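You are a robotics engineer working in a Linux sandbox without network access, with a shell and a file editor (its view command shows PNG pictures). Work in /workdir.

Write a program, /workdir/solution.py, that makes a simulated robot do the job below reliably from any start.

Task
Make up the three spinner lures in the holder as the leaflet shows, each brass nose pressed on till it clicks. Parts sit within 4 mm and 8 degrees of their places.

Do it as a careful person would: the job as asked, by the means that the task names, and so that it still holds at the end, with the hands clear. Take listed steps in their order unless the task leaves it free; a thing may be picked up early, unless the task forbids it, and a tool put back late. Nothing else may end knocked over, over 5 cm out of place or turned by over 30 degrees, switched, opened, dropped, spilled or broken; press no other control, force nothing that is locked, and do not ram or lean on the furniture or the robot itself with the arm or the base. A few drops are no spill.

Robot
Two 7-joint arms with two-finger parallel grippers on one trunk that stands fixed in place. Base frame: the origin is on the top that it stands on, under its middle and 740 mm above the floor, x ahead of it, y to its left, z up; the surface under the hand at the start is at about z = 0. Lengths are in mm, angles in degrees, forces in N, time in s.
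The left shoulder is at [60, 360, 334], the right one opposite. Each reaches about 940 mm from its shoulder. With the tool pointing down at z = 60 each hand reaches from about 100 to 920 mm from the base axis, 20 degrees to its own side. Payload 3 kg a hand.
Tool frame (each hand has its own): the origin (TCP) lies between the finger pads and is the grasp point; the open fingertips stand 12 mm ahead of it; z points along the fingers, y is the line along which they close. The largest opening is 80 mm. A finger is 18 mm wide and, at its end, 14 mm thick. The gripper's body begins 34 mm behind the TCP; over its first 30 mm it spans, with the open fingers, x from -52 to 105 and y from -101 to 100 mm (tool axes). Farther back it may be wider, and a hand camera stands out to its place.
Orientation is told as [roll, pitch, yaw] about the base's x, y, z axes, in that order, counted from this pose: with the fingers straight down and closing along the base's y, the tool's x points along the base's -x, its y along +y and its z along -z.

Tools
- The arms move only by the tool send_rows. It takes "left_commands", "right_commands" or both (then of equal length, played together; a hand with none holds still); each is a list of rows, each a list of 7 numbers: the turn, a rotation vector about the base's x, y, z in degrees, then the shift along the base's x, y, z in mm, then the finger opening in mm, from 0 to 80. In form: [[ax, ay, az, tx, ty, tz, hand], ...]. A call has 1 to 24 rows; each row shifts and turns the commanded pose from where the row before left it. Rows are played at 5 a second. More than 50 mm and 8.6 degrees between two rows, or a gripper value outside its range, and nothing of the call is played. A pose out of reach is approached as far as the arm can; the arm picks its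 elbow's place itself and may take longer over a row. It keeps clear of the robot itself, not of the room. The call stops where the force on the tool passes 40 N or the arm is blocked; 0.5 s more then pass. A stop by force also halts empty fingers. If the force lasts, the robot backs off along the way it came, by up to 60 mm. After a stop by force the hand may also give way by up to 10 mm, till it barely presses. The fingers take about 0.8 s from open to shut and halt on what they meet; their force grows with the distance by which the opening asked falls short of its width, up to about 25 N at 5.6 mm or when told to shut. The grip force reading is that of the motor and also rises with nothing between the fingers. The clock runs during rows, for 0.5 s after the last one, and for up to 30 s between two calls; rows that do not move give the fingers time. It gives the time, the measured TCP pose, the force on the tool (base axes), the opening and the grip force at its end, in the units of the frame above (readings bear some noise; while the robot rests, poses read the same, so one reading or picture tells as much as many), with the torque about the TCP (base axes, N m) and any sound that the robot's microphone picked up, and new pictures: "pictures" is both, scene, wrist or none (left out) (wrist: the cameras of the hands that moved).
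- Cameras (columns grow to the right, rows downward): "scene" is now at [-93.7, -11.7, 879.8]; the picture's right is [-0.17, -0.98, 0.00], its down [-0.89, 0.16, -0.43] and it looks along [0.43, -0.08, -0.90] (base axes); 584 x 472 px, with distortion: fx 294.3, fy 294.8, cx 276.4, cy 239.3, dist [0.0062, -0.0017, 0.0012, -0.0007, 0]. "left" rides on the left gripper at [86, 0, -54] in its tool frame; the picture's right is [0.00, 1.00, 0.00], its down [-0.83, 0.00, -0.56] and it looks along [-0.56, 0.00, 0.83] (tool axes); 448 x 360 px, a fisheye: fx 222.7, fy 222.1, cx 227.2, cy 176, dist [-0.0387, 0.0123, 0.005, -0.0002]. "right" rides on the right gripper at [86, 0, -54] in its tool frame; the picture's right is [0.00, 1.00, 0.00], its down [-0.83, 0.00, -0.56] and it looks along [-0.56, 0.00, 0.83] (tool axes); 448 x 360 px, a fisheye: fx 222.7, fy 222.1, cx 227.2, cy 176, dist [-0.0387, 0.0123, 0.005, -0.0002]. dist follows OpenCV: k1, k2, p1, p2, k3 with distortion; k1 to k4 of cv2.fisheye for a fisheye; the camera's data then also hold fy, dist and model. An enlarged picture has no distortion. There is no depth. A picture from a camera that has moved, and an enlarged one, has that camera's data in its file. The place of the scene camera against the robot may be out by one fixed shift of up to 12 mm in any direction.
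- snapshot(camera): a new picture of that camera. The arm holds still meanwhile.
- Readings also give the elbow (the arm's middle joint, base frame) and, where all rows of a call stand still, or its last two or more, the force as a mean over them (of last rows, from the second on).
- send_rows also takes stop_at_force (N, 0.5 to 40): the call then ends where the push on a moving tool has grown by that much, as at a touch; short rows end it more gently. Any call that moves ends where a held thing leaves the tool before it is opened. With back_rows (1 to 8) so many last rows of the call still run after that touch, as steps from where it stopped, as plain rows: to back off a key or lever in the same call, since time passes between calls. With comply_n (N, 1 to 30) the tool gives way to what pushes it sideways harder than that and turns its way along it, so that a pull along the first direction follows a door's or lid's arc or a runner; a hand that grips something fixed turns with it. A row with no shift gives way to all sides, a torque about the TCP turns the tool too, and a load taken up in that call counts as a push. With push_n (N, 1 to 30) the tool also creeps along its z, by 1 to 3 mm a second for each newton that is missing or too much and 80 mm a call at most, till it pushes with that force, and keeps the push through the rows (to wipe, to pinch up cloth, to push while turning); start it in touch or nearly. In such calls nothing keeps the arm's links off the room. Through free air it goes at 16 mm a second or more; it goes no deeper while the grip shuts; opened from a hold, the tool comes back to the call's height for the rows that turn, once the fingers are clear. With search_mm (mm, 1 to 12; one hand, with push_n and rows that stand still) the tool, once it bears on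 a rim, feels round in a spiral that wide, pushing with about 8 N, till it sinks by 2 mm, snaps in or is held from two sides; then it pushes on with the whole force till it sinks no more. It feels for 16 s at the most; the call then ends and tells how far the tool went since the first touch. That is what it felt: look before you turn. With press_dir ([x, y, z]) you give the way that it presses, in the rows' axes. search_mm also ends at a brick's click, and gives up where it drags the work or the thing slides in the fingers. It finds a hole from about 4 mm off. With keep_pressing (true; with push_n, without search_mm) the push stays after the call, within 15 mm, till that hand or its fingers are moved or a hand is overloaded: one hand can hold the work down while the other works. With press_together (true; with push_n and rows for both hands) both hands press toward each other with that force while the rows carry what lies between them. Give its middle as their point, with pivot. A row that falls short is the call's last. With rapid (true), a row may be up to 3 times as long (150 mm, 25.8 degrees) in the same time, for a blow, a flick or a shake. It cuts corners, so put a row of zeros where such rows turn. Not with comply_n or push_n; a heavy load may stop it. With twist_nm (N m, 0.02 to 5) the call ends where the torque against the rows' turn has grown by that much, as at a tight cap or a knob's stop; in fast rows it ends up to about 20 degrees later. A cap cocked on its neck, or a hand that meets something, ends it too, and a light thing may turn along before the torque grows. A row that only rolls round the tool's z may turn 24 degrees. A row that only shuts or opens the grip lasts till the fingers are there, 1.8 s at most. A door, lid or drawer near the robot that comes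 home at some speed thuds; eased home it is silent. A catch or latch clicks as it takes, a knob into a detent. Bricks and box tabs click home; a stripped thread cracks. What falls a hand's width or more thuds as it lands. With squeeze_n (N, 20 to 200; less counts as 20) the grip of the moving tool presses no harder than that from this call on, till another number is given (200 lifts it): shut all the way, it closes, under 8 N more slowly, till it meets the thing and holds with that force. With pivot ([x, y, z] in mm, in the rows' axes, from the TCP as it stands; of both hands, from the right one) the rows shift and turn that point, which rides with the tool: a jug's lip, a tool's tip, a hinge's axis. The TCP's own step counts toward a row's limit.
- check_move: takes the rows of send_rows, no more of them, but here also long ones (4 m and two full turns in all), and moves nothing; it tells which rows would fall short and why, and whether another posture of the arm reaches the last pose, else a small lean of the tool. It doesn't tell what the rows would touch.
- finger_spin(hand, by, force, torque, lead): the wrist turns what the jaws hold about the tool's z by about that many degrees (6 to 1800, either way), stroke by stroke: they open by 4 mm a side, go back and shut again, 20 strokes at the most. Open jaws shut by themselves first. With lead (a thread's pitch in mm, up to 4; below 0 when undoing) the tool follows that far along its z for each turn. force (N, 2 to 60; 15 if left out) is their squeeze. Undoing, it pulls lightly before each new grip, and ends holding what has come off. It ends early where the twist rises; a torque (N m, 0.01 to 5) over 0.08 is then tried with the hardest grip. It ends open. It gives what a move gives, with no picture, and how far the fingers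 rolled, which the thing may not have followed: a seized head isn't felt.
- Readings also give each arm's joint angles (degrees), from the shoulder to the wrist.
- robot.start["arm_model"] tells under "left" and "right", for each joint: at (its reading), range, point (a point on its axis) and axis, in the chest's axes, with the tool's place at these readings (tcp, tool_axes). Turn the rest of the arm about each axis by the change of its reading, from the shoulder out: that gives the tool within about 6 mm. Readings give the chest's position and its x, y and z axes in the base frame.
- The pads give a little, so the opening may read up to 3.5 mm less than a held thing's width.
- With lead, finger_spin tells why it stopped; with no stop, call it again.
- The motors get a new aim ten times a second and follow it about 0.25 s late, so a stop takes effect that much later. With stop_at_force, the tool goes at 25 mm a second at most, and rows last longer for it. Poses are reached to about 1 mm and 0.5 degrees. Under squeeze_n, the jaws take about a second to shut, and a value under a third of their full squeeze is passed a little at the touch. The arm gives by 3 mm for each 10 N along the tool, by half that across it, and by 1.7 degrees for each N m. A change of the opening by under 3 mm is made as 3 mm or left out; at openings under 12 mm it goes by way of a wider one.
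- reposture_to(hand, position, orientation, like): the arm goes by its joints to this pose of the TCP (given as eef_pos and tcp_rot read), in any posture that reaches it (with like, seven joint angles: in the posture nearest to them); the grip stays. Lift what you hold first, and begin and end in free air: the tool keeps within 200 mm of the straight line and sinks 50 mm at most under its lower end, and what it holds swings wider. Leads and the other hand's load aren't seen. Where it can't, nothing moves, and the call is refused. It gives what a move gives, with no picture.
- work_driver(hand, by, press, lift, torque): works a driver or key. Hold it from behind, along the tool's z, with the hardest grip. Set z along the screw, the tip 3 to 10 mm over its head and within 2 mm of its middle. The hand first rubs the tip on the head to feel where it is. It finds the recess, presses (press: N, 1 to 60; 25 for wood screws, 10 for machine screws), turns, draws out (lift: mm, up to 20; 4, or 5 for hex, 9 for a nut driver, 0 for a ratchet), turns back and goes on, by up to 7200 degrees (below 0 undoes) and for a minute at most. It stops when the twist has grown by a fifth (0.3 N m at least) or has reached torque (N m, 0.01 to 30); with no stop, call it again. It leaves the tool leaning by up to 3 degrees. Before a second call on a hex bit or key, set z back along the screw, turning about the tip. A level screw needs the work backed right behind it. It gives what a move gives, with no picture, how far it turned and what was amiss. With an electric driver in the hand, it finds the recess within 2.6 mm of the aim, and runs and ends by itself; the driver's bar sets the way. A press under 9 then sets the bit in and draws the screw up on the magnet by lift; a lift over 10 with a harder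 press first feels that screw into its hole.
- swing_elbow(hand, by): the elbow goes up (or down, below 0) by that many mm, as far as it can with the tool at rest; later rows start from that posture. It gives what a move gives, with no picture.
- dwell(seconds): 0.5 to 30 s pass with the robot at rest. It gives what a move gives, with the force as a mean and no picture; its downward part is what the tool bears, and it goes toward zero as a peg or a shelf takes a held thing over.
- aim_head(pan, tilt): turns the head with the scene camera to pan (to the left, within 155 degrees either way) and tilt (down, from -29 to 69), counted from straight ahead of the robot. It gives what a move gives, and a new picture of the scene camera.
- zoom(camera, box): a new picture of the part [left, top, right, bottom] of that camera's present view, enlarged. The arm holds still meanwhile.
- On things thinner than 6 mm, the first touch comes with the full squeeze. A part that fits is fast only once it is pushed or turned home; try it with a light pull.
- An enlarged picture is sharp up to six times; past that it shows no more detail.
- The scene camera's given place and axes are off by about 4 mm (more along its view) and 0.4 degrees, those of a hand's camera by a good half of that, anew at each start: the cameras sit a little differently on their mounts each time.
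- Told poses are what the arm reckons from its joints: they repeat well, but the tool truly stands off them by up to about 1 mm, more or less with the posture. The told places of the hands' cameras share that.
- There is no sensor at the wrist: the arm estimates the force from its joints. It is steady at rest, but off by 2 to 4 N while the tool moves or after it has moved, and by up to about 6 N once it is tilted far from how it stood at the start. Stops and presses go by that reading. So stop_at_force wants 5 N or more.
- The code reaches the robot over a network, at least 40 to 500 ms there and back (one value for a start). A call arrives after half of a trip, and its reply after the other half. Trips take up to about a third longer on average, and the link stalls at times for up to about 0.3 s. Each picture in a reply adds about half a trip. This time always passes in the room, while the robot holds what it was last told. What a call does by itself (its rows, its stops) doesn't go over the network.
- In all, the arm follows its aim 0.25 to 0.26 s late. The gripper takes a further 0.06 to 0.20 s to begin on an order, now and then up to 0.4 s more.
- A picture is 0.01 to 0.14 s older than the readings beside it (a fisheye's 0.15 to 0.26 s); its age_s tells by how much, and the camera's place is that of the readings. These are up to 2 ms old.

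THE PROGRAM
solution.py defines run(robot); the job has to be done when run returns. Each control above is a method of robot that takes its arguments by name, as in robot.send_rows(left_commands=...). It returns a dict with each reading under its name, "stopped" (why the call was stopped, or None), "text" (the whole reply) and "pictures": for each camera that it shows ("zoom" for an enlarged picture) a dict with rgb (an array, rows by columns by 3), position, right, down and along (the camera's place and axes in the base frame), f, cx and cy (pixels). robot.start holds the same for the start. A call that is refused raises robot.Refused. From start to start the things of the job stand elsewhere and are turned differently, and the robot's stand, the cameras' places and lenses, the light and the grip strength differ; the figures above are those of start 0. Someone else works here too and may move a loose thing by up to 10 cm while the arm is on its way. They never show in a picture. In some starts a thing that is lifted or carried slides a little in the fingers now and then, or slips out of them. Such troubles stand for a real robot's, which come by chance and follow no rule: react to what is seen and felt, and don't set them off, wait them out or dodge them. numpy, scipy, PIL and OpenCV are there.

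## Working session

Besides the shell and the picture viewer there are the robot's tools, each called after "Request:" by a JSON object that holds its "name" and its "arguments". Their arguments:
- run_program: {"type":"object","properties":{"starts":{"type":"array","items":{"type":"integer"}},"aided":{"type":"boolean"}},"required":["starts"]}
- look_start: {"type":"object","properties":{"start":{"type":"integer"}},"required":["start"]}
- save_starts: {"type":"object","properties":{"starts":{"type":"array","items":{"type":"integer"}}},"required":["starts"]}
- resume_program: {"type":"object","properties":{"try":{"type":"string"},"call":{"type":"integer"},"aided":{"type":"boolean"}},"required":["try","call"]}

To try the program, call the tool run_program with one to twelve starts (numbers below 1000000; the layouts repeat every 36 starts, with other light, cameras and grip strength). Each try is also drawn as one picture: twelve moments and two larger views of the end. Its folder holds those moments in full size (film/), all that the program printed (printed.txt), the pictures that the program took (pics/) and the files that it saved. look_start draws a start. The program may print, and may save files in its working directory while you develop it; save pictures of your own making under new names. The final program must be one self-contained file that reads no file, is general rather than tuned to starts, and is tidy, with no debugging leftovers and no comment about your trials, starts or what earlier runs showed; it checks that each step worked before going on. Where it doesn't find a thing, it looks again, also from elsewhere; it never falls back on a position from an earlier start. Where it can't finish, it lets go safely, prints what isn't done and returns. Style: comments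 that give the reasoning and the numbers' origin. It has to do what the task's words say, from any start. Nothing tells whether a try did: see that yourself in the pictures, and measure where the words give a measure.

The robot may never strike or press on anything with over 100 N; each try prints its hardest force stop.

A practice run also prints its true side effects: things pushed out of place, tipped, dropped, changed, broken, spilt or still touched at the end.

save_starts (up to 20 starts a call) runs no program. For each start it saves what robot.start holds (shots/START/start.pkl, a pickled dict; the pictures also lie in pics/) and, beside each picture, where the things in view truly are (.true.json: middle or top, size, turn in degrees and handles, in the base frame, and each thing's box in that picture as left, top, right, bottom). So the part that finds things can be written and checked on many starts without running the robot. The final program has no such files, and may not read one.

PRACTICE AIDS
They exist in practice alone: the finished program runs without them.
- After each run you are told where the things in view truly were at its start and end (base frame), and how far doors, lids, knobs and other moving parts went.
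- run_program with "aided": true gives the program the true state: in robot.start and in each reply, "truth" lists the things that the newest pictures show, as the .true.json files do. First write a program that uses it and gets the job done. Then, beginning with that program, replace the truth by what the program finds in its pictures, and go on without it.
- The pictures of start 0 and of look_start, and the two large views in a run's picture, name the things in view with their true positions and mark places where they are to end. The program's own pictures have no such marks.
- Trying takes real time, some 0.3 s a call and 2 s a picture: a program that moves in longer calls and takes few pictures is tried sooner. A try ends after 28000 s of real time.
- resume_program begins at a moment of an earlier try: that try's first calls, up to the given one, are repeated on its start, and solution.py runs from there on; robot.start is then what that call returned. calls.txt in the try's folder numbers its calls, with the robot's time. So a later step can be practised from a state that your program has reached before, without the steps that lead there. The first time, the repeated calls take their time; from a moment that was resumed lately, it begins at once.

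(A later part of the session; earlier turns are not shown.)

View /workdir/v/m.png

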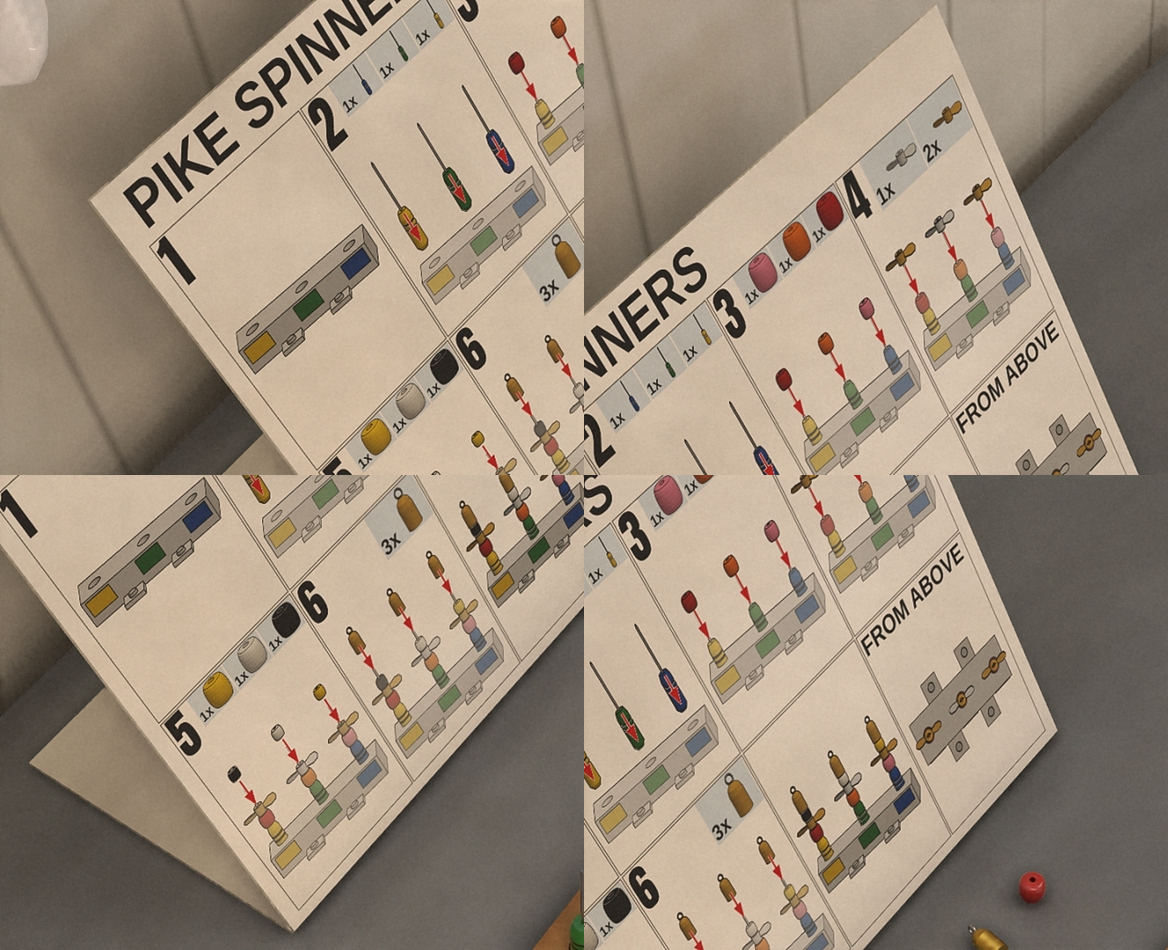

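View /workdir/v/m2.png

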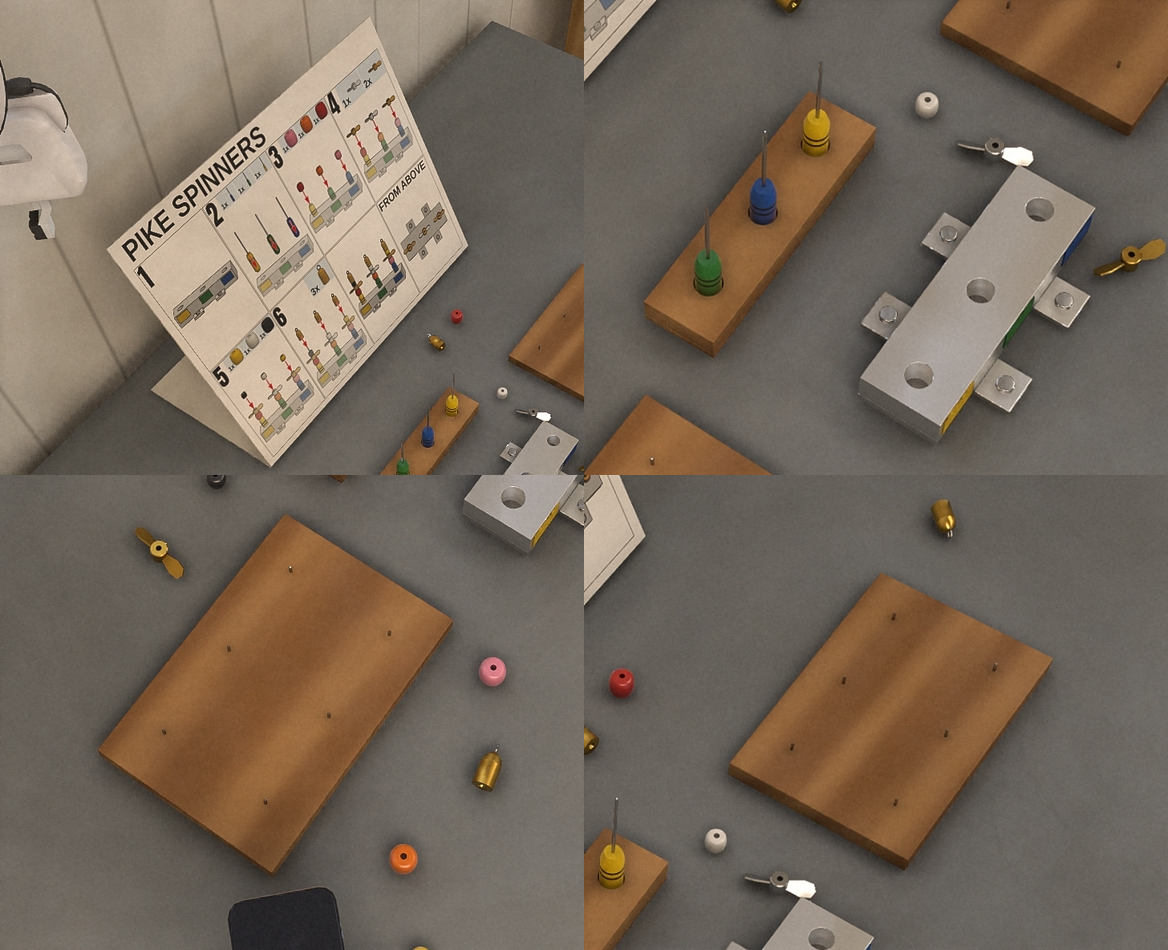

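```bash
cd /workdir; cat > tl2.py <<'E'
import json,glob,sys,pickle,collections
import numpy as np
names=collections.Counter()
for s in range(20):
    T={}
    for f in glob.glob(f'shots/{s}/pics/*.true.json'):
        for t in json.load(open(f))['things']:
            T[(t['name'],tuple(t['centre']))]=t
    d=pickle.load(open(f'shots/{s}/start.pkl','rb'))
    print('---',s,d['left_eef_pos'],d['right_eef_pos'],d['head pan, tilt'],d['pictures']['scene']['position'],d['pictures']['scene']['f'],d['pictures']['left']['f'])
    out=[]
    for k in sorted(T):
        t=T[k]; names[(t['name'],tuple(t['size']))]+=1
        if 'bead' in t['name'] and 'board' not in t['name'] and t['tilt']==0: continue
        out.append(f"{t['name'][:9]}{[int(v) for v in t['centre']]}y{t['yaw']:.0f}t{t['tilt']}")
    print('   ',' '.join(out))
print(names)
E
python3 tl2.py
```

```text
--- 0 [577.1, 31.2, 288.4] [400.2, -356.2, 317.4] [-10.0, 64.3] [-93.7 -11.7 879.8] 294.3 222.7
    bead boar[548, -350, 9]y-45t0 blue lure[417, -118, 49]y-44t0 brass nos[147, -130, 7]y-33t90 brass nos[569, -155, 7]y32t90 brass nos[695, -427, 7]y179t90 gold prop[315, 41, 5]y32t0 gold prop[361, -307, 5]y105t0 green lur[380, -81, 49]y-44t0 leaflet[640, -13, 133]y-45t0 silver pr[441, -252, 5]y-116t0 yellow lu[454, -154, 49]y-44t0
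--- 1 [484.9, -15.1, 267.0] [474.4, -468.8, 304.7] [-23.9, 64.1] [-98.3 -27.3 880. ] 280.7 222.7
    blue lure[457, -163, 49]y-45t0 brass nos[237, 32, 6]y65t90 brass nos[566, -208, 7]y24t90 brass nos[601, -193, 7]y84t90 gold prop[105, -2, 5]y46t0 gold prop[369, 1, 5]y-176t0 green lur[420, -126, 49]y-45t0 leaflet[668, -30, 133]y-47t0 lure body[457, -163, 9]y-45t0 silver pr[444, -41, 5]y-109t0 yellow lu[494, -199, 49]y-45t0
--- 2 [504.7, 242.4, 257.9] [463.5, -143.3, 249.7] [18.8, 59.2] [-89.6  23.9 886.2] 255.2 222.7
    bead boar[548, 350, 9]y-135t0 blue lure[422, 140, 49]y-103t0 brass nos[371, 7, 7]y29t90 brass nos[480, 45, 7]y-105t90 brass nos[543, 493, 7]y-69t90 gold prop[410, 334, 5]y-21t0 gold prop[559, 182, 5]y55t0 green lur[433, 190, 49]y-103t0 leaflet[621, -10, 133]y-131t0 silver pr[361, -55, 5]y77t0 yellow lu[410, 89, 49]y-103t0
--- 3 [621.0, -2.4, 342.6] [342.2, -460.5, 314.2] [-11.0, 62.6] [-91.5 -13.3 881.9] 233.8 222.7
    blue lure[441, -144, 49]y-46t0 brass nos[330, -283, 7]y106t90 brass nos[371, -186, 6]y-51t90 brass nos[493, -524, 19]y62t90 gold prop[211, 140, 5]y-19t0 gold prop[492, -116, 5]y122t0 green lur[405, -106, 49]y-46t0 leaflet[645, -57, 133]y-49t0 silver pr[454, -467, 17]y178t0 yellow lu[477, -181, 49]y-46t0
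--- 4 [362.2, 481.5, 261.8] [527.2, 87.1, 244.6] [26.1, 58.4] [-92.3  33.1 887.2] 320.7 222.7
    blue lure[414, 146, 49]y-118t0 brass nos[255, 139, 7]y-14t90 brass nos[319, -7, 7]y-104t90 brass nos[555, 182, 19]y65t90 gold prop[504, 112, 5]y170t0 gold prop[598, 274, 17]y0t0 green lur[438, 192, 49]y-118t0 leaflet[584, -34, 133]y-127t0 silver pr[285, 84, 11]y169t80 yellow lu[389, 100, 49]y-118t0
--- 5 [504.5, 448.5, 316.7] [664.5, -19.2, 311.0] [40.4, 68.7] [-113.8   39.3  874.8] 248.2 222.7
    blue lure[428, 138, 49]y-135t0 brass nos[135, 92, 7]y-168t90 brass nos[294, -66, 7]y153t90 brass nos[575, 225, 19]y33t90 gold prop[460, 278, 5]y-79t180 gold prop[565, 514, 5]y88t0 green lur[464, 175, 49]y-135t0 leaflet[618, 18, 133]y-132t0 silver pr[233, 146, 5]y-56t0 yellow lu[391, 101, 49]y-135t0
--- 6 [620.2, 23.6, 319.2] [443.3, -460.2, 339.4] [-15.4, 62.6] [-92.8 -18.5 881.9] 321.7 222.7
    bead boar[548, -350, 9]y-45t0 blue lure[404, -101, 49]y-40t0 brass nos[108, 80, 7]y64t90 brass nos[401, -339, 7]y63t90 brass nos[508, -450, 7]y-61t90 gold prop[119, -154, 5]y-159t0 gold prop[532, -185, 5]y-171t0 green lur[364, -68, 49]y-40t0 leaflet[565, 52, 133]y-49t0 silver pr[334, -116, 5]y163t0 yellow lu[444, -135, 49]y-40t0
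--- 7 [560.3, -20.3, 305.7] [356.4, -483.8, 304.1] [-25.5, 63.4] [-98.1 -29.6 880.9] 238.3 222.7
    bead boar[488, -473, 9]y-38t0 big orang[315, -238, 7]y-150t90 blue lure[470, -160, 49]y-35t0 brass nos[149, 119, 7]y57t90 brass nos[417, -478, 18]y42t90 brass nos[441, -508, 18]y123t89 gold prop[204, -246, 5]y-73t0 gold prop[403, 71, 5]y151t0 green lur[427, -130, 49]y-35t0 leaflet[652, -100, 133]y-44t0 silver pr[533, -448, 17]y79t0 yellow lu[512, -189, 49]y-35t0
--- 8 [443.8, 504.1, 247.7] [619.7, -54.9, 312.9] [12.2, 59.7] [-87.9  15.5 885.6] 313.3 222.7
    bead boar[549, 366, 9]y-129t0 blue lure[430, 129, 49]y-137t0 brass nos[233, 124, 7]y-91t90 brass nos[371, 188, 7]y-169t90 brass nos[503, 132, 7]y64t90 gold prop[360, 368, 5]y-3t0 gold prop[638, 316, 5]y118t0 green lur[468, 165, 49]y-137t0 leaflet[632, 0, 133]y-139t0 silver pr[271, 274, 5]y15t0 yellow lu[392, 93, 49]y-137t0
--- 9 [558.6, -74.9, 290.8] [423.2, -465.8, 351.7] [-14.9, 60.4] [-89.7 -18.7 884.5] 285.8 222.7
    blue lure[463, -158, 49]y-53t0 brass nos[312, 78, 7]y-11t90 brass nos[436, -238, 7]y86t90 brass nos[506, -443, 7]y64t90 gold prop[141, -84, 5]y105t0 gold prop[338, -102, 5]y92t0 green lur[431, -117, 49]y-53t0 leaflet[604, 46, 133]y-47t0 silver pr[561, -165, 5]y114t0 small yel[421, -207, 6]y153t90 yellow lu[494, -200, 49]y-53t0
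--- 10 [585.0, -37.5, 298.0] [314.8, -432.2, 339.6] [-14.8, 59.7] [-88.7 -18.8 885.5] 257.7 222.7
    blue lure[440, -205, 49]y-71t0 brass nos[280, -103, 7]y-128t90 brass nos[559, -403, 19]y120t90 brass nos[614, -418, 19]y134t90 gold prop[278, 90, 5]y29t0 gold prop[340, -46, 5]y56t0 green lur[423, -156, 49]y-71t0 leaflet[619, 19, 133]y-43t0 silver pr[565, -186, 5]y120t0 yellow lu[457, -254, 49]y-71t0
--- 11 [612.6, -49.4, 314.5] [376.7, -555.9, 288.9] [-22.1, 60.6] [-92.9 -27.3 884.3] 255.1 222.7
    bead boar[547, -382, 9]y-30t0 blue lure[449, -181, 49]y-38t0 brass nos[317, 67, 11]y83t66 brass nos[469, -406, 19]y-114t90 brass nos[714, -379, 7]y84t90 gold prop[332, -110, 5]y-89t0 gold prop[563, -141, 5]y-116t0 green lur[408, -149, 49]y-38t0 leaflet[578, 60, 133]y-44t0 lure body[449, -181, 9]y-38t0 silver pr[417, -314, 5]y52t0 yellow lu[490, -213, 49]y-38t0
--- 12 [477.6, 327.0, 307.9] [581.7, -125.6, 317.4] [9.2, 61.6] [-89.9  11.3 883. ] 284.3 222.7
    blue lure[438, 130, 49]y-142t0 brass nos[154, -61, 19]y0t90 brass nos[218, 158, 7]y-59t90 brass nos[479, 255, 7]y25t90 gold prop[371, 329, 5]y-38t0 gold prop[665, 443, 5]y13t0 green lur[479, 162, 49]y-142t0 leaflet[590, -15, 133]y-139t0 silver pr[293, 136, 5]y21t0 yellow lu[396, 98, 49]y-142t0
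--- 13 [594.0, 61.6, 329.8] [503.3, -303.5, 244.4] [-10.1, 69.2] [-101.   -10.4  874.3] 307.3 222.7
    bead boar[477, -279, 9]y-45t0 blue lure[347, -70, 49]y-50t0 brass nos[225, 17, 19]y-9t90 brass nos[543, -209, 7]y-94t90 brass nos[555, -388, 7]y-129t90 gold prop[148, 108, 17]y-171t0 gold prop[191, 41, 17]y-122t0 green lur[313, -31, 49]y-50t0 leaflet[560, 9, 133]y-44t0 lure body[347, -70, 9]y-50t0 silver pr[385, -7, 5]y-27t0 yellow lu[380, -110, 49]y-50t0
--- 14 [537.5, -46.0, 262.8] [377.0, -569.9, 255.7] [-9.4, 64.6] [-94.  -11.  879.5] 277.3 222.7
    blue lure[436, -132, 49]y-47t0 brass nos[214, 108, 7]y-138t90 brass nos[420, -224, 7]y58t90 brass nos[466, -437, 7]y-81t90 gold prop[127, -198, 5]y7t0 gold prop[129, 93, 5]y13t0 green lur[401, -94, 49]y-47t0 leaflet[544, 41, 133]y-44t0 silver pr[570, -521, 5]y-113t0 small yel[328, -248, 6]y-101t180 yellow lu[472, -171, 49]y-47t0
--- 15 [331.1, 447.0, 349.6] [581.3, -6.1, 332.5] [15.6, 61.9] [-91.9  18.9 882.7] 277.3 222.7
    blue lure[473, 155, 49]y-143t0 brass nos[227, -6, 7]y-177t90 brass nos[256, 240, 7]y143t90 brass nos[622, 206, 7]y171t90 gold prop[403, 195, 6]y125t21 gold prop[635, 269, 5]y14t0 green lur[515, 186, 49]y-143t0 leaflet[663, 22, 133]y-136t0 silver pr[347, 69, 5]y-4t0 yellow lu[431, 124, 49]y-143t0
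--- 16 [468.7, 444.1, 299.5] [484.5, -30.0, 267.5] [10.6, 64.4] [-94.   12.4 879.7] 248.6 222.7
    bead boar[505, 431, 9]y-128t0 blue lure[424, 118, 49]y-135t0 brass nos[216, 149, 6]y-54t89 brass nos[271, 77, 19]y42t90 brass nos[542, 511, 18]y-42t89 gold prop[249, 272, 5]y-26t0 gold prop[495, 248, 5]y153t0 green lur[461, 155, 49]y-135t0 leaflet[631, 92, 133]y-128t0 silver pr[145, -149, 5]y69t0 yellow lu[388, 81, 49]y-135t0
--- 17 [475.9, -94.4, 352.3] [375.6, -451.7, 255.0] [-11.2, 63.5] [-92.8 -13.2 880.7] 261.0 222.7
    blue lure[408, -138, 49]y-34t0 brass nos[219, -148, 7]y-123t90 brass nos[446, -393, 7]y-15t90 brass nos[474, -251, 7]y-90t90 gold prop[116, -39, 5]y-100t0 gold prop[180, 58, 17]y61t0 green lur[365, -109, 49]y-34t0 leaflet[600, -53, 133]y-43t0 silver pr[329, -312, 5]y98t0 yellow lu[451, -167, 49]y-34t0
--- 18 [521.6, 438.3, 327.8] [485.2, 8.0, 255.8] [22.0, 62.9] [-95.8  25.9 881.4] 301.1 222.7
    blue lure[458, 134, 49]y-142t0 brass nos[97, 61, 7]y-11t90 brass nos[179, -133, 7]y73t90 brass nos[605, 457, 7]y5t90 gold prop[457, 433, 5]y-20t0 gold prop[582, 300, 17]y-144t0 green lur[499, 166, 49]y-142t0 leaflet[591, -28, 133]y-134t0 silver pr[421, 283, 5]y163t0 yellow lu[417, 102, 49]y-142t0
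--- 19 [552.6, 5.3, 351.9] [472.6, -472.6, 271.4] [-16.0, 63.9] [-94.8 -18.6 880.3] 312.3 222.7
    bead boar[486, -391, 9]y-33t0 blue lure[468, -151, 49]y-46t0 brass nos[321, -256, 7]y88t88 brass nos[453, -231, 7]y-154t90 brass nos[584, -172, 7]y-81t90 gold prop[295, 134, 5]y72t0 gold prop[369, -76, 5]y78t0 green lur[432, -114, 49]y-46t0 leaflet[655, -28, 133]y-49t0 silver pr[622, -284, 5]y-11t0 yellow lu[504, -189, 49]y-46t0
Counter({('brass nose', (14.0, 14.0, 27.0)): 60, ('gold propeller', (44.0, 11.0, 10.0)): 40, ('big pink bead', (16.0, 16.0, 14.0)): 20, ('big red bead', (16.0, 16.0, 14.0)): 20, ('blue lure body', (14.0, 14.0, 90.0)): 20, ('green lure body', (14.0, 14.0, 90.0)): 20, ('leaflet', (420.0, 193.0, 265.0)): 20, ('silver propeller', (44.0, 11.0, 10.0)): 20, ('yellow lure body', (14.0, 14.0, 90.0)): 20, ('big orange bead', (16.0, 16.0, 14.0)): 19, ('small white bead', (13.0, 13.0, 11.0)): 17, ('small black bead', (13.0, 13.0, 11.0)): 16, ('small yellow bead', (13.0, 13.0, 11.0)): 16, ('bead board', (184.0, 124.0, 18.0)): 9, ('lure body rack', (160.0, 44.0, 18.0)): 3})
```

```bash
cd /workdir; cat > solution.py <<'E'
import numpy as np, cv2, pickle
def run(robot):
    for pan,tilt in [(60,35),(130,35),(-60,35),(-130,35),(0,20),(0,69)]:
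        r=robot.aim_head(pan=pan,tilt=tilt)
        p=r['pictures']['scene']; print(pan,tilt,r['t'],p['position'],p['along'])
E
```

```text
(no output)
```

Request:
{"name": "run_program", "arguments": {"starts": [0,5]}}

```text
start 0: the program ran to its end; ended at 15 s after 6 calls; force stops 0; side effects: none; picture: runs/004_start0/film.png
truly, at the start (base frame, mm): yellow lure body middle [454.0, -154.0, 49.0], turned -44.0 degrees; big red bead middle [602.0, -190.0, 7.0], turned 43.0 degrees; gold propeller middle [315.0, 41.0, 5.0], turned 32.0 degrees; small black bead middle [359.0, -1.0, 6.0], turned 41.0 degrees; green lure body middle [380.0, -81.0, 49.0], turned -44.0 degrees; big orange bead middle [103.0, -70.0, 7.0], turned 78.0 degrees; silver propeller middle [441.0, -252.0, 5.0], turned -116.0 degrees; small white bead middle [477.0, -222.0, 6.0], turned 151.0 degrees; blue lure body middle [417.0, -118.0, 49.0], turned -44.0 degrees; big pink bead middle [202.0, -143.0, 7.0], turned -101.0 degrees; gold propeller middle [361.0, -307.0, 5.0], turned 105.0 degrees; brass nose middle [569.0, -155.0, 7.0], turned 32.0 degrees; brass nose middle [147.0, -130.0, 7.0], turned -33.0 degrees; brass nose middle [695.0, -427.0, 7.0], turned 179.0 degrees; leaflet middle [640.0, -13.0, 133.0], turned -45.0 degrees; bead board middle [548.0, -350.0, 9.0], turned -45.0 degrees
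truly, at the end (base frame, mm): yellow lure body middle [454.0, -154.0, 49.0], turned -44.0 degrees; big red bead middle [602.0, -190.0, 7.0], turned 43.0 degrees; gold propeller middle [315.0, 41.0, 5.0], turned 32.0 degrees; small black bead middle [359.0, -1.0, 6.0], turned 41.0 degrees; green lure body middle [380.0, -81.0, 49.0], turned -44.0 degrees; big orange bead middle [103.0, -70.0, 7.0], turned 78.0 degrees; silver propeller middle [441.0, -252.0, 5.0], turned -116.0 degrees; small white bead middle [477.0, -222.0, 6.0], turned 151.0 degrees; blue lure body middle [417.0, -118.0, 49.0], turned -44.0 degrees; big pink bead middle [202.0, -143.0, 7.0], turned -101.0 degrees; gold propeller middle [361.0, -307.0, 5.0], turned 105.0 degrees; brass nose middle [569.0, -155.0, 7.0], turned 32.0 degrees; brass nose middle [147.0, -130.0, 7.0], turned -33.0 degrees; brass nose middle [695.0, -427.0, 7.0], turned 179.0 degrees; leaflet middle [640.0, -13.0, 133.0], turned -45.0 degrees; bead board middle [548.0, -350.0, 9.0], turned -45.0 degrees
60 35 1.9 [-110.6   85.6  923.1] [ 0.4088  0.709  -0.5746]
130 35 4.1 [-223.5   75.8  923.1] [-0.5257  0.6274 -0.5745]
-60 35 7.7 [-110.7  -85.7  923.2] [ 0.4082 -0.7096 -0.5744]
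-130 35 9.8 [-223.6  -75.7  923.2] [-0.5263 -0.6271 -0.5743]
0 20 12.7 [-5.45e+01 -2.00e-01  9.50e+02] [ 0.9391 -0.0021 -0.3436]
0 69 14.5 [-99.1  -0.  875. ] [ 0.3643  0.     -0.9313]

start 5: the program ran to its end; ended at 15 s after 6 calls; force stops 0; side effects: none; picture: runs/004_start5/film.png
truly, at the start (base frame, mm): yellow lure body middle [391.0, 101.0, 49.0], turned -135.0 degrees; big red bead middle [351.0, 146.0, 7.0], turned -94.0 degrees; gold propeller middle [565.0, 514.0, 5.0], turned 88.0 degrees; small black bead middle [479.0, 387.0, 6.0], turned -44.0 degrees; green lure body middle [464.0, 175.0, 49.0], turned -135.0 degrees; big orange bead middle [408.0, 190.0, 7.0], turned 172.0 degrees; silver propeller middle [233.0, 146.0, 5.0], turned -56.0 degrees; small white bead middle [255.0, 15.0, 18.0], turned 147.0 degrees; blue lure body middle [428.0, 138.0, 49.0], turned -135.0 degrees; big pink bead middle [501.0, 125.0, 7.0], turned 104.0 degrees; gold propeller middle [460.0, 278.0, 5.0], turned -79.0 degrees; small yellow bead middle [343.0, 429.0, 6.0], turned 5.0 degrees; brass nose middle [294.0, -66.0, 7.0], turned 153.0 degrees; brass nose middle [575.0, 225.0, 19.0], turned 33.0 degrees; brass nose middle [135.0, 92.0, 7.0], turned -168.0 degrees; leaflet middle [618.0, 18.0, 133.0], turned -132.0 degrees
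truly, at the end (base frame, mm): yellow lure body middle [391.0, 101.0, 49.0], turned -135.0 degrees; big red bead middle [351.0, 146.0, 7.0], turned -94.0 degrees; gold propeller middle [565.0, 514.0, 5.0], turned 88.0 degrees; small black bead middle [479.0, 387.0, 6.0], turned -44.0 degrees; green lure body middle [464.0, 175.0, 49.0], turned -135.0 degrees; big orange bead middle [408.0, 190.0, 7.0], turned 172.0 degrees; silver propeller middle [233.0, 146.0, 5.0], turned -56.0 degrees; small white bead middle [255.0, 15.0, 18.0], turned 147.0 degrees; blue lure body middle [428.0, 138.0, 49.0], turned -135.0 degrees; big pink bead middle [501.0, 125.0, 7.0], turned 104.0 degrees; gold propeller middle [460.0, 278.0, 5.0], turned -79.0 degrees; small yellow bead middle [343.0, 429.0, 6.0], turned 5.0 degrees; brass nose middle [575.0, 225.0, 19.0], turned 33.0 degrees; brass nose middle [135.0, 92.0, 7.0], turned -168.0 degrees; leaflet middle [618.0, 18.0, 133.0], turned -132.0 degrees; bead board middle [581.0, 285.0, 9.0], turned -156.0 degrees
60 35 1.6 [-110.4   85.6  923.3] [ 0.4111  0.7092 -0.5728]
130 35 3.9 [-223.5   75.9  923.3] [-0.5259  0.6289 -0.5726]
-60 35 7.5 [-110.4  -85.6  923.4] [ 0.4112 -0.7094 -0.5725]
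-130 35 9.8 [-223.7  -75.7  923.4] [-0.528  -0.6273 -0.5724]
0 20 12.8 [-5.450e+01 -2.000e-01  9.499e+02] [ 0.939  -0.0015 -0.3439]
0 69 14.8 [-9.920e+01 -1.000e-01  8.749e+02] [ 3.634e-01 -6.000e-04 -9.316e-01]
```

```bash
cd /workdir; cat > mont.py <<'E'
import sys,cv2,numpy as np
def mont(files,out,cols=3,scale=1.0,label=True):
    ims=[cv2.imread(f) if isinstance(f,str) else f for f in files]
    h=max(i.shape[0] for i in ims); w=max(i.shape[1] for i in ims)
    rows=(len(ims)+cols-1)//cols
    M=np.zeros((rows*h,cols*w,3),np.uint8)
    for k,i in enumerate(ims):
        r,c=divmod(k,cols); M[r*h:r*h+i.shape[0],c*w:c*w+i.shape[1]]=i
        if label and isinstance(files[k],str): cv2.putText(M,files[k].split('/')[-1][:-4],(c*w+3,r*h+14),0,0.5,(0,255,255),1)
    if scale!=1: M=cv2.resize(M,None,fx=scale,fy=scale,interpolation=cv2.INTER_AREA if scale<1 else cv2.INTER_CUBIC)
    cv2.imwrite(out,M)
if __name__=='__main__':
    mont(sys.argv[4:],sys.argv[1],int(sys.argv[2]),float(sys.argv[3]))
E
python3 mont.py v/m.png 4 0.8 runs/004_start0/pics/00[1-6]_scene.png runs/004_start5/pics/00[1-6]_scene.png
```

```text
(no output)
```

View /workdir/v/m.png

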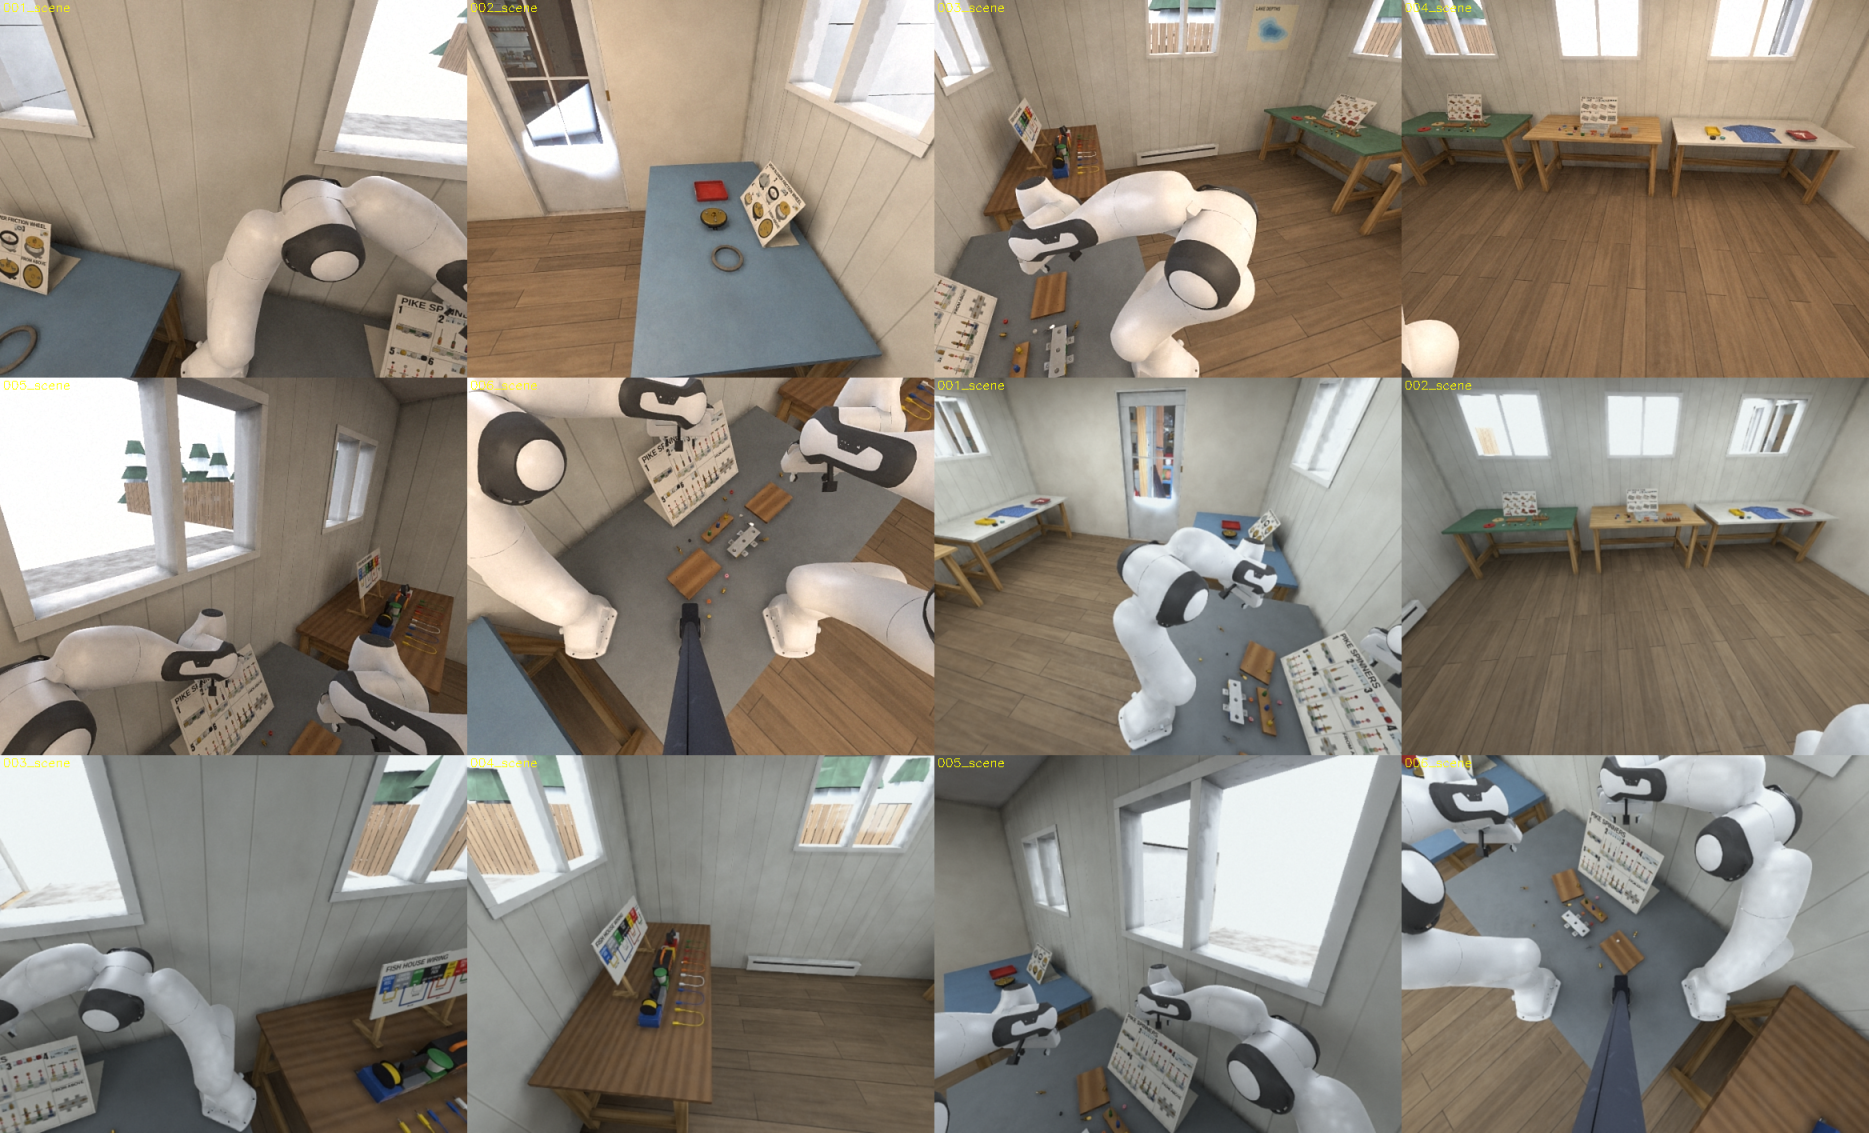

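```bash
cd /workdir; cat > cam.py <<'E'
import numpy as np, cv2, json, pickle, glob
def load(png):
    p=json.load(open(png[:-4]+'.json'))
    for k in ('position','right','down','along'): p[k]=np.array(p[k])
    p['rgb']=cv2.imread(png)[:,:,::-1].copy()
    return p
def project(p,X):
    X=np.asarray(X,float); d=X-p['position']
    x,y,z=d@p['right'],d@p['down'],d@p['along']
    fy=p.get('fy',p['f']); m=p.get('model')
    if m=='fisheye':
        k=p['dist']; r=np.hypot(x,y)+1e-9; t=np.arctan2(r,z); td=t*(1+k[0]*t**2+k[1]*t**4+k[2]*t**6+k[3]*t**8)
        a,b=x/r*td,y/r*td
    else:
        a,b=x/z,y/z
        if m=='radial':
            k=p['dist']; r2=a*a+b*b; s=1+k[0]*r2+k[1]*r2**2+k[4]*r2**3
            a,b=a*s+2*k[2]*a*b+k[3]*(r2+2*a*a), b*s+k[2]*(r2+2*b*b)+2*k[3]*a*b
    return np.stack([p['f']*a+p['cx'],fy*b+p['cy']],-1)
def warp(p,o,u,v,nu,nv):
    U,V=np.meshgrid(np.arange(nu),np.arange(nv))
    X=np.asarray(o,float)+U[...,None]*np.asarray(u,float)+V[...,None]*np.asarray(v,float)
    q=project(p,X).astype(np.float32)
    return cv2.remap(p['rgb'],q[...,0],q[...,1],cv2.INTER_CUBIC)
def truth(s):
    T={}
    for f in glob.glob(f'shots/{s}/pics/*.true.json'):
        for t in json.load(open(f))['things']: T[(t['name'],tuple(t['centre']))]=t
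    return list(T.values())
E
python3 -c "
from cam import *
from mont import mont
ims=[]
for s in range(20):
    d=pickle.load(open(f'shots/{s}/start.pkl','rb'));p=d['pictures']['scene']
    L=[t for t in truth(s) if t['name']=='leaflet'][0]
    sg=1 if L['yaw']>-90 else -1
    n=np.array([1,sg,0])/2**.5; w=np.array([n[1],-n[0],0])
    c=400*sg
    im=warp(p,n*800+w*(c-850),w*4,-n*4,425,300)[:,:,::-1].copy()
    for k in (600,-200): cv2.line(im,(0,(800-k)//4),(425,(800-k)//4),(0,0,255),1)
    cv2.putText(im,str(s),(3,14),0,.6,(0,255,255),1)
    ims.append(im)
    print(s,np.dot(L['centre'],n).round(),np.dot(L['centre'],w).round(),L['yaw'])
mont(ims,'v/m.png',4)
"
```

```text
0 443.0 462.0 -45.0
1 451.0 494.0 -47.0
2 446.0 -432.0 -131.0
3 416.0 496.0 -49.0
4 437.0 -389.0 -127.0
5 424.0 -450.0 -132.0
6 436.0 363.0 -49.0
7 390.0 532.0 -44.0
8 447.0 -447.0 -139.0
9 460.0 395.0 -47.0
10 451.0 424.0 -43.0
11 451.0 366.0 -44.0
12 428.0 -407.0 -139.0
13 402.0 390.0 -44.0
14 414.0 356.0 -44.0
15 453.0 -484.0 -136.0
16 381.0 -511.0 -128.0
17 387.0 462.0 -43.0
18 438.0 -398.0 -134.0
19 443.0 483.0 -49.0
```

View /workdir/v/m.png

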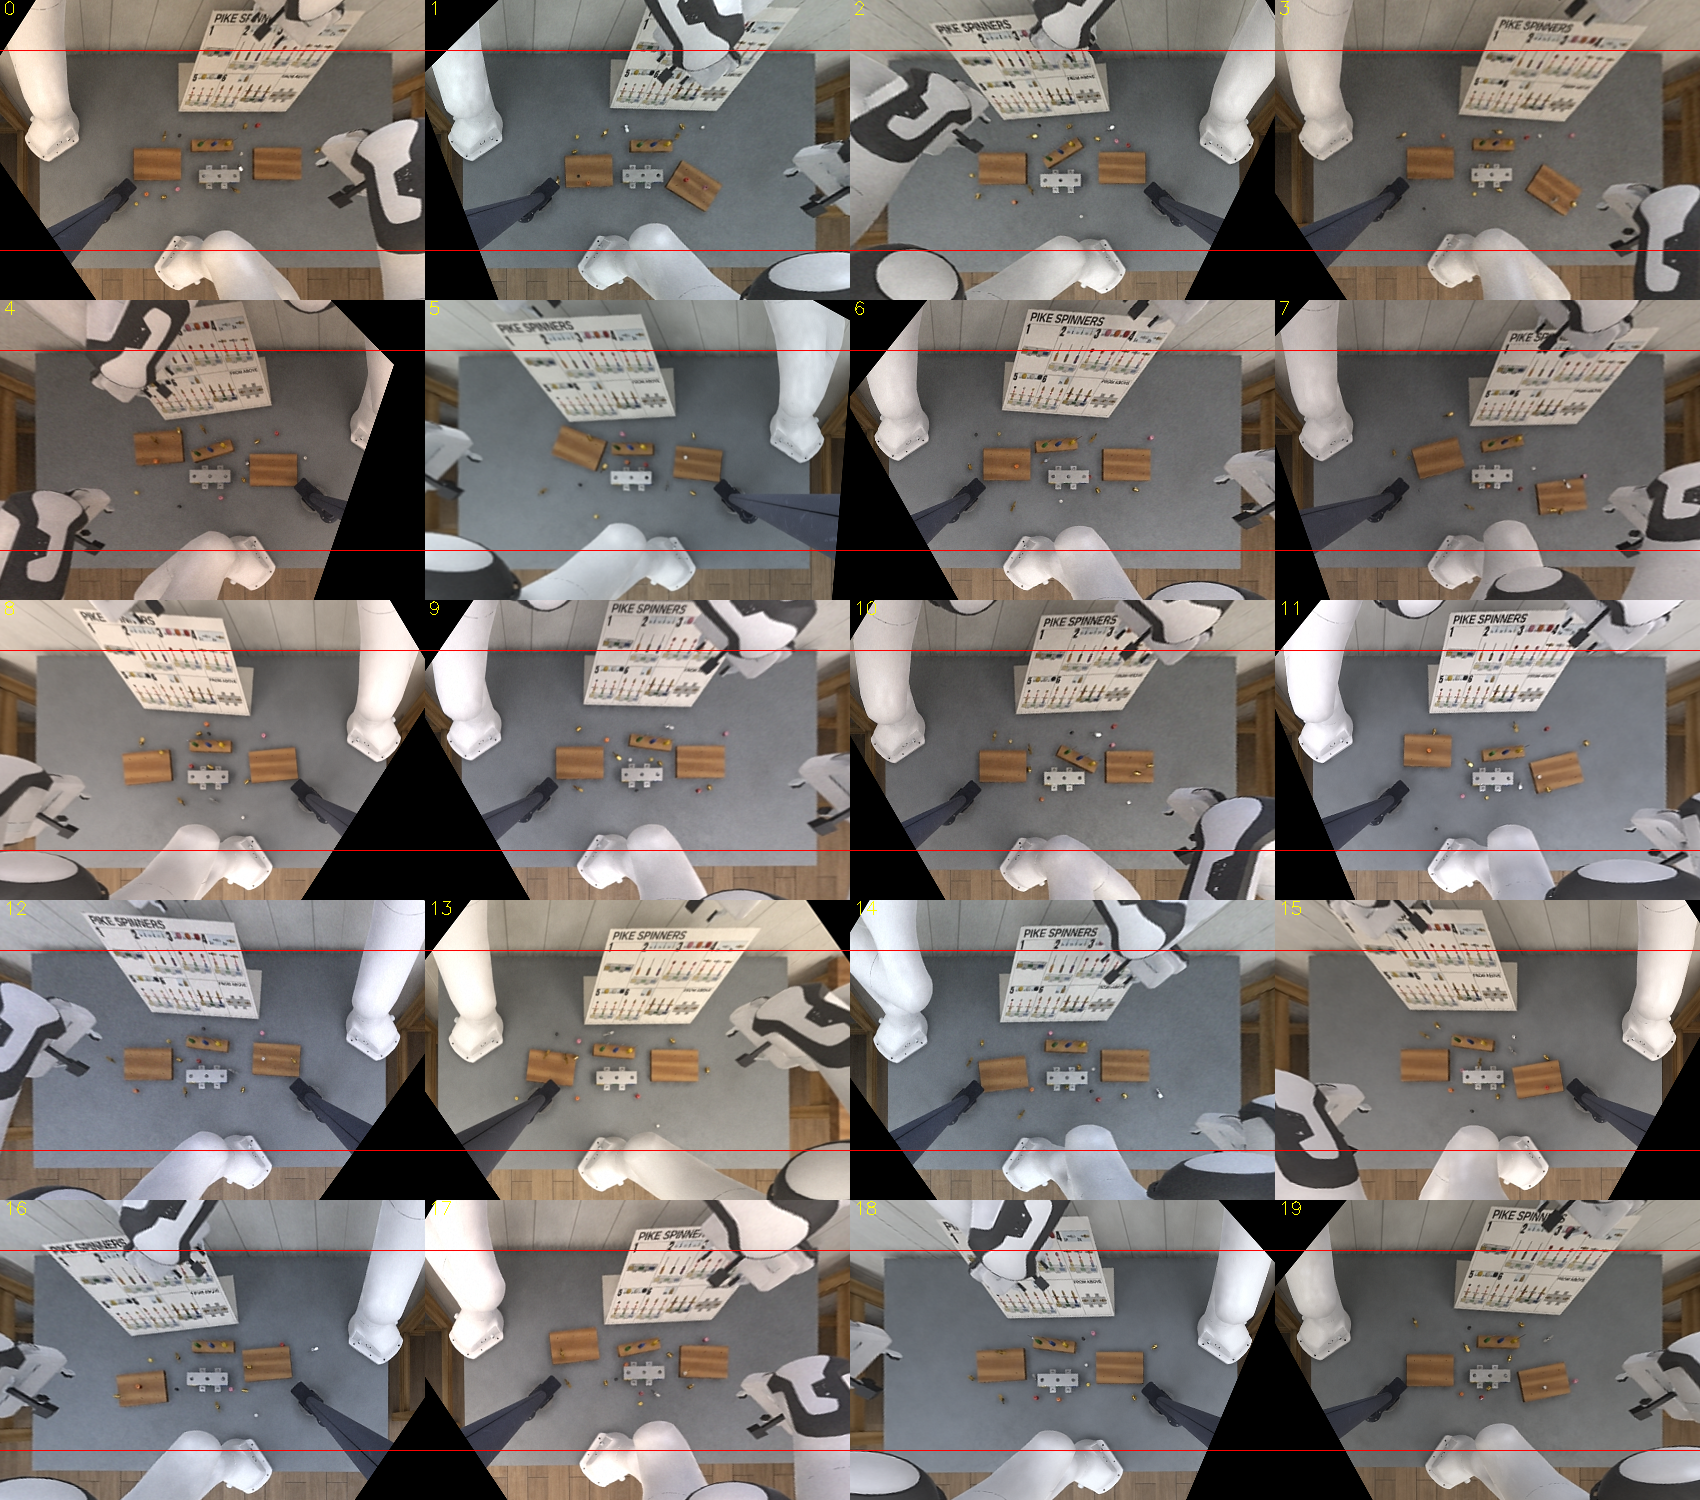

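```bash
cd /workdir; mkdir -p ex; cat > ex/base.py <<'E'
import numpy as np, cv2, pickle, json
from scipy.spatial.transform import Rotation as Rot
np.set_printoptions(precision=2,suppress=True,linewidth=160)
R0=np.diag([-1.,1,-1])
def rot(r,p,y): return Rot.from_euler('xyz',[r,p,y],degrees=True).as_matrix()@R0
def tool(yaw,tilt=0):
    # tilt>0: camera side raised
    return rot(0,tilt,yaw)
def project(p,X):
    X=np.asarray(X,float); d=X-p['position']
    x,y,z=d@p['right'],d@p['down'],d@p['along']
    fy=p.get('fy',p['f']); m=p.get('model')
    if m=='fisheye':
        k=p['dist']; r=np.hypot(x,y)+1e-9; t=np.arctan2(r,z); td=t*(1+k[0]*t**2+k[1]*t**4+k[2]*t**6+k[3]*t**8)
        a,b=x/r*td,y/r*td
    else:
        a,b=x/z,y/z
        if m=='radial':
            k=p['dist']; r2=a*a+b*b; s=1+k[0]*r2+k[1]*r2**2+k[4]*r2**3
            a,b=a*s+2*k[2]*a*b+k[3]*(r2+2*a*a), b*s+k[2]*(r2+2*b*b)+2*k[3]*a*b
    return np.stack([p['f']*a+p['cx'],fy*b+p['cy']],-1)
class Arm:
    def __init__(s,robot,side):
        s.robot=robot; s.side=side; s.read(robot.start); s.Pc=s.P.copy(); s.Rc=s.R.copy(); s.g=80
        p=robot.start['pictures'].get(side)
        s.cam=None
        if p:
            s.cam=dict(p); s.m=s.R.T@(p['position']-s.P); s.A={k:s.R.T@p[k] for k in('right','down','along')}
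    def read(s,r):
        s.r=r; s.P=np.array(r[s.side+'_eef_pos'],float); s.R=rot(*r[s.side+'_tcp_rot'])
        s.F=np.array(r[s.side+'_contact_force']); s.gap=r[s.side+'_finger_gap']; s.q=np.array(r[s.side+'_joint angles'])
    def rows(s,rows,**kw):
        r=s.robot.send_rows(**{s.side+'_commands':[[float(v) for v in w] for w in rows]},**kw); s.read(r)
        if r['stopped']:
            print('STOP',r['stopped']); s.Pc=s.P.copy(); s.Rc=s.R.copy()
        else:
            for w in rows:
                s.Pc=s.Pc+w[3:6]; s.Rc=Rot.from_rotvec(w[:3],degrees=True).as_matrix()@s.Rc
        return r
    def move(s,P=None,R=None,g=None,step=35,astep=8,hold=0,**kw):
        P=s.Pc if P is None else np.array(P,float); R=s.Rc if R is None else R
        if g is not None: s.g=g
        d=P-s.Pc; a=Rot.from_matrix(R@s.Rc.T).as_rotvec(degrees=True)
        n=max(1,int(np.ceil(max(np.linalg.norm(d)/step,np.linalg.norm(a)/astep))))
        rows=[np.r_[a/n,d/n,s.g]]*n+[np.r_[np.zeros(6),s.g]]*hold
        while rows:
            r=s.rows(rows[:24],**kw); rows=rows[24:]
            if r['stopped']: break
        return r
    def camera(s):
        c=dict(s.cam); c['position']=s.P+s.R@s.m
        for k in s.A: c[k]=s.R@s.A[k]
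        return c
    def zoom(s,X,half):
        c=s.camera(); u=project(c,X); h=half/np.linalg.norm(X-c['position'])*c['f']; h=max(h,30)
        box=[int(max(0,u[0]-h*1.24)),int(max(0,u[1]-h)),int(min(447,u[0]+h*1.24)),int(min(359,u[1]+h))]
        r=s.robot.zoom(camera=s.side,box=box); return r['pictures']['zoom']
    def err(s):
        return s.P-s.Pc, Rot.from_matrix(s.R@s.Rc.T).as_rotvec(degrees=True)
def setup(robot):
    sg=1 if robot.start['head pan, tilt'][0]<0 else -1
    main=Arm(robot,'right' if sg>0 else 'left'); oth=Arm(robot,'left' if sg>0 else 'right')
    oth.move(oth.P+[0,0,120]); oth.move([340,200*sg,620])
    print('parked',oth.P,oth.q,oth.r[oth.side+'_elbow'])
    return sg,main,oth
E
cat > ex/e1.py <<'E'
def run(robot):
    sg,A,B=setup(robot)
    print('mount',A.m,A.A)
    robot.snapshot(camera='scene')
    R=tool(45)
    A.move([400,-300,250],R); print(A.err(),A.q)
    for name,X in [('prop',[361,-307,5]),('sprop',[441,-252,5]),('bead',[477,-222,6]),('nose',[569,-155,7]),('pink',[202,-143,7]),('black',[359,-1,6])]:
        X=np.array(X,float)
        for off in ([86,0,130],[0,0,130]):
            A.move(X+[0,0,0]+rot(0,0,45)@R0@np.array(off,float)); print(name,A.err(),A.q,A.F)
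            z=A.zoom(X,25); print(z['f'],z['rgb'].shape,z['position'],A.camera()['position'])
    A.move([380,-240,150],pictures='both')
E
cat ex/base.py ex/e1.py > solution.py
```

```text
(no output)
```

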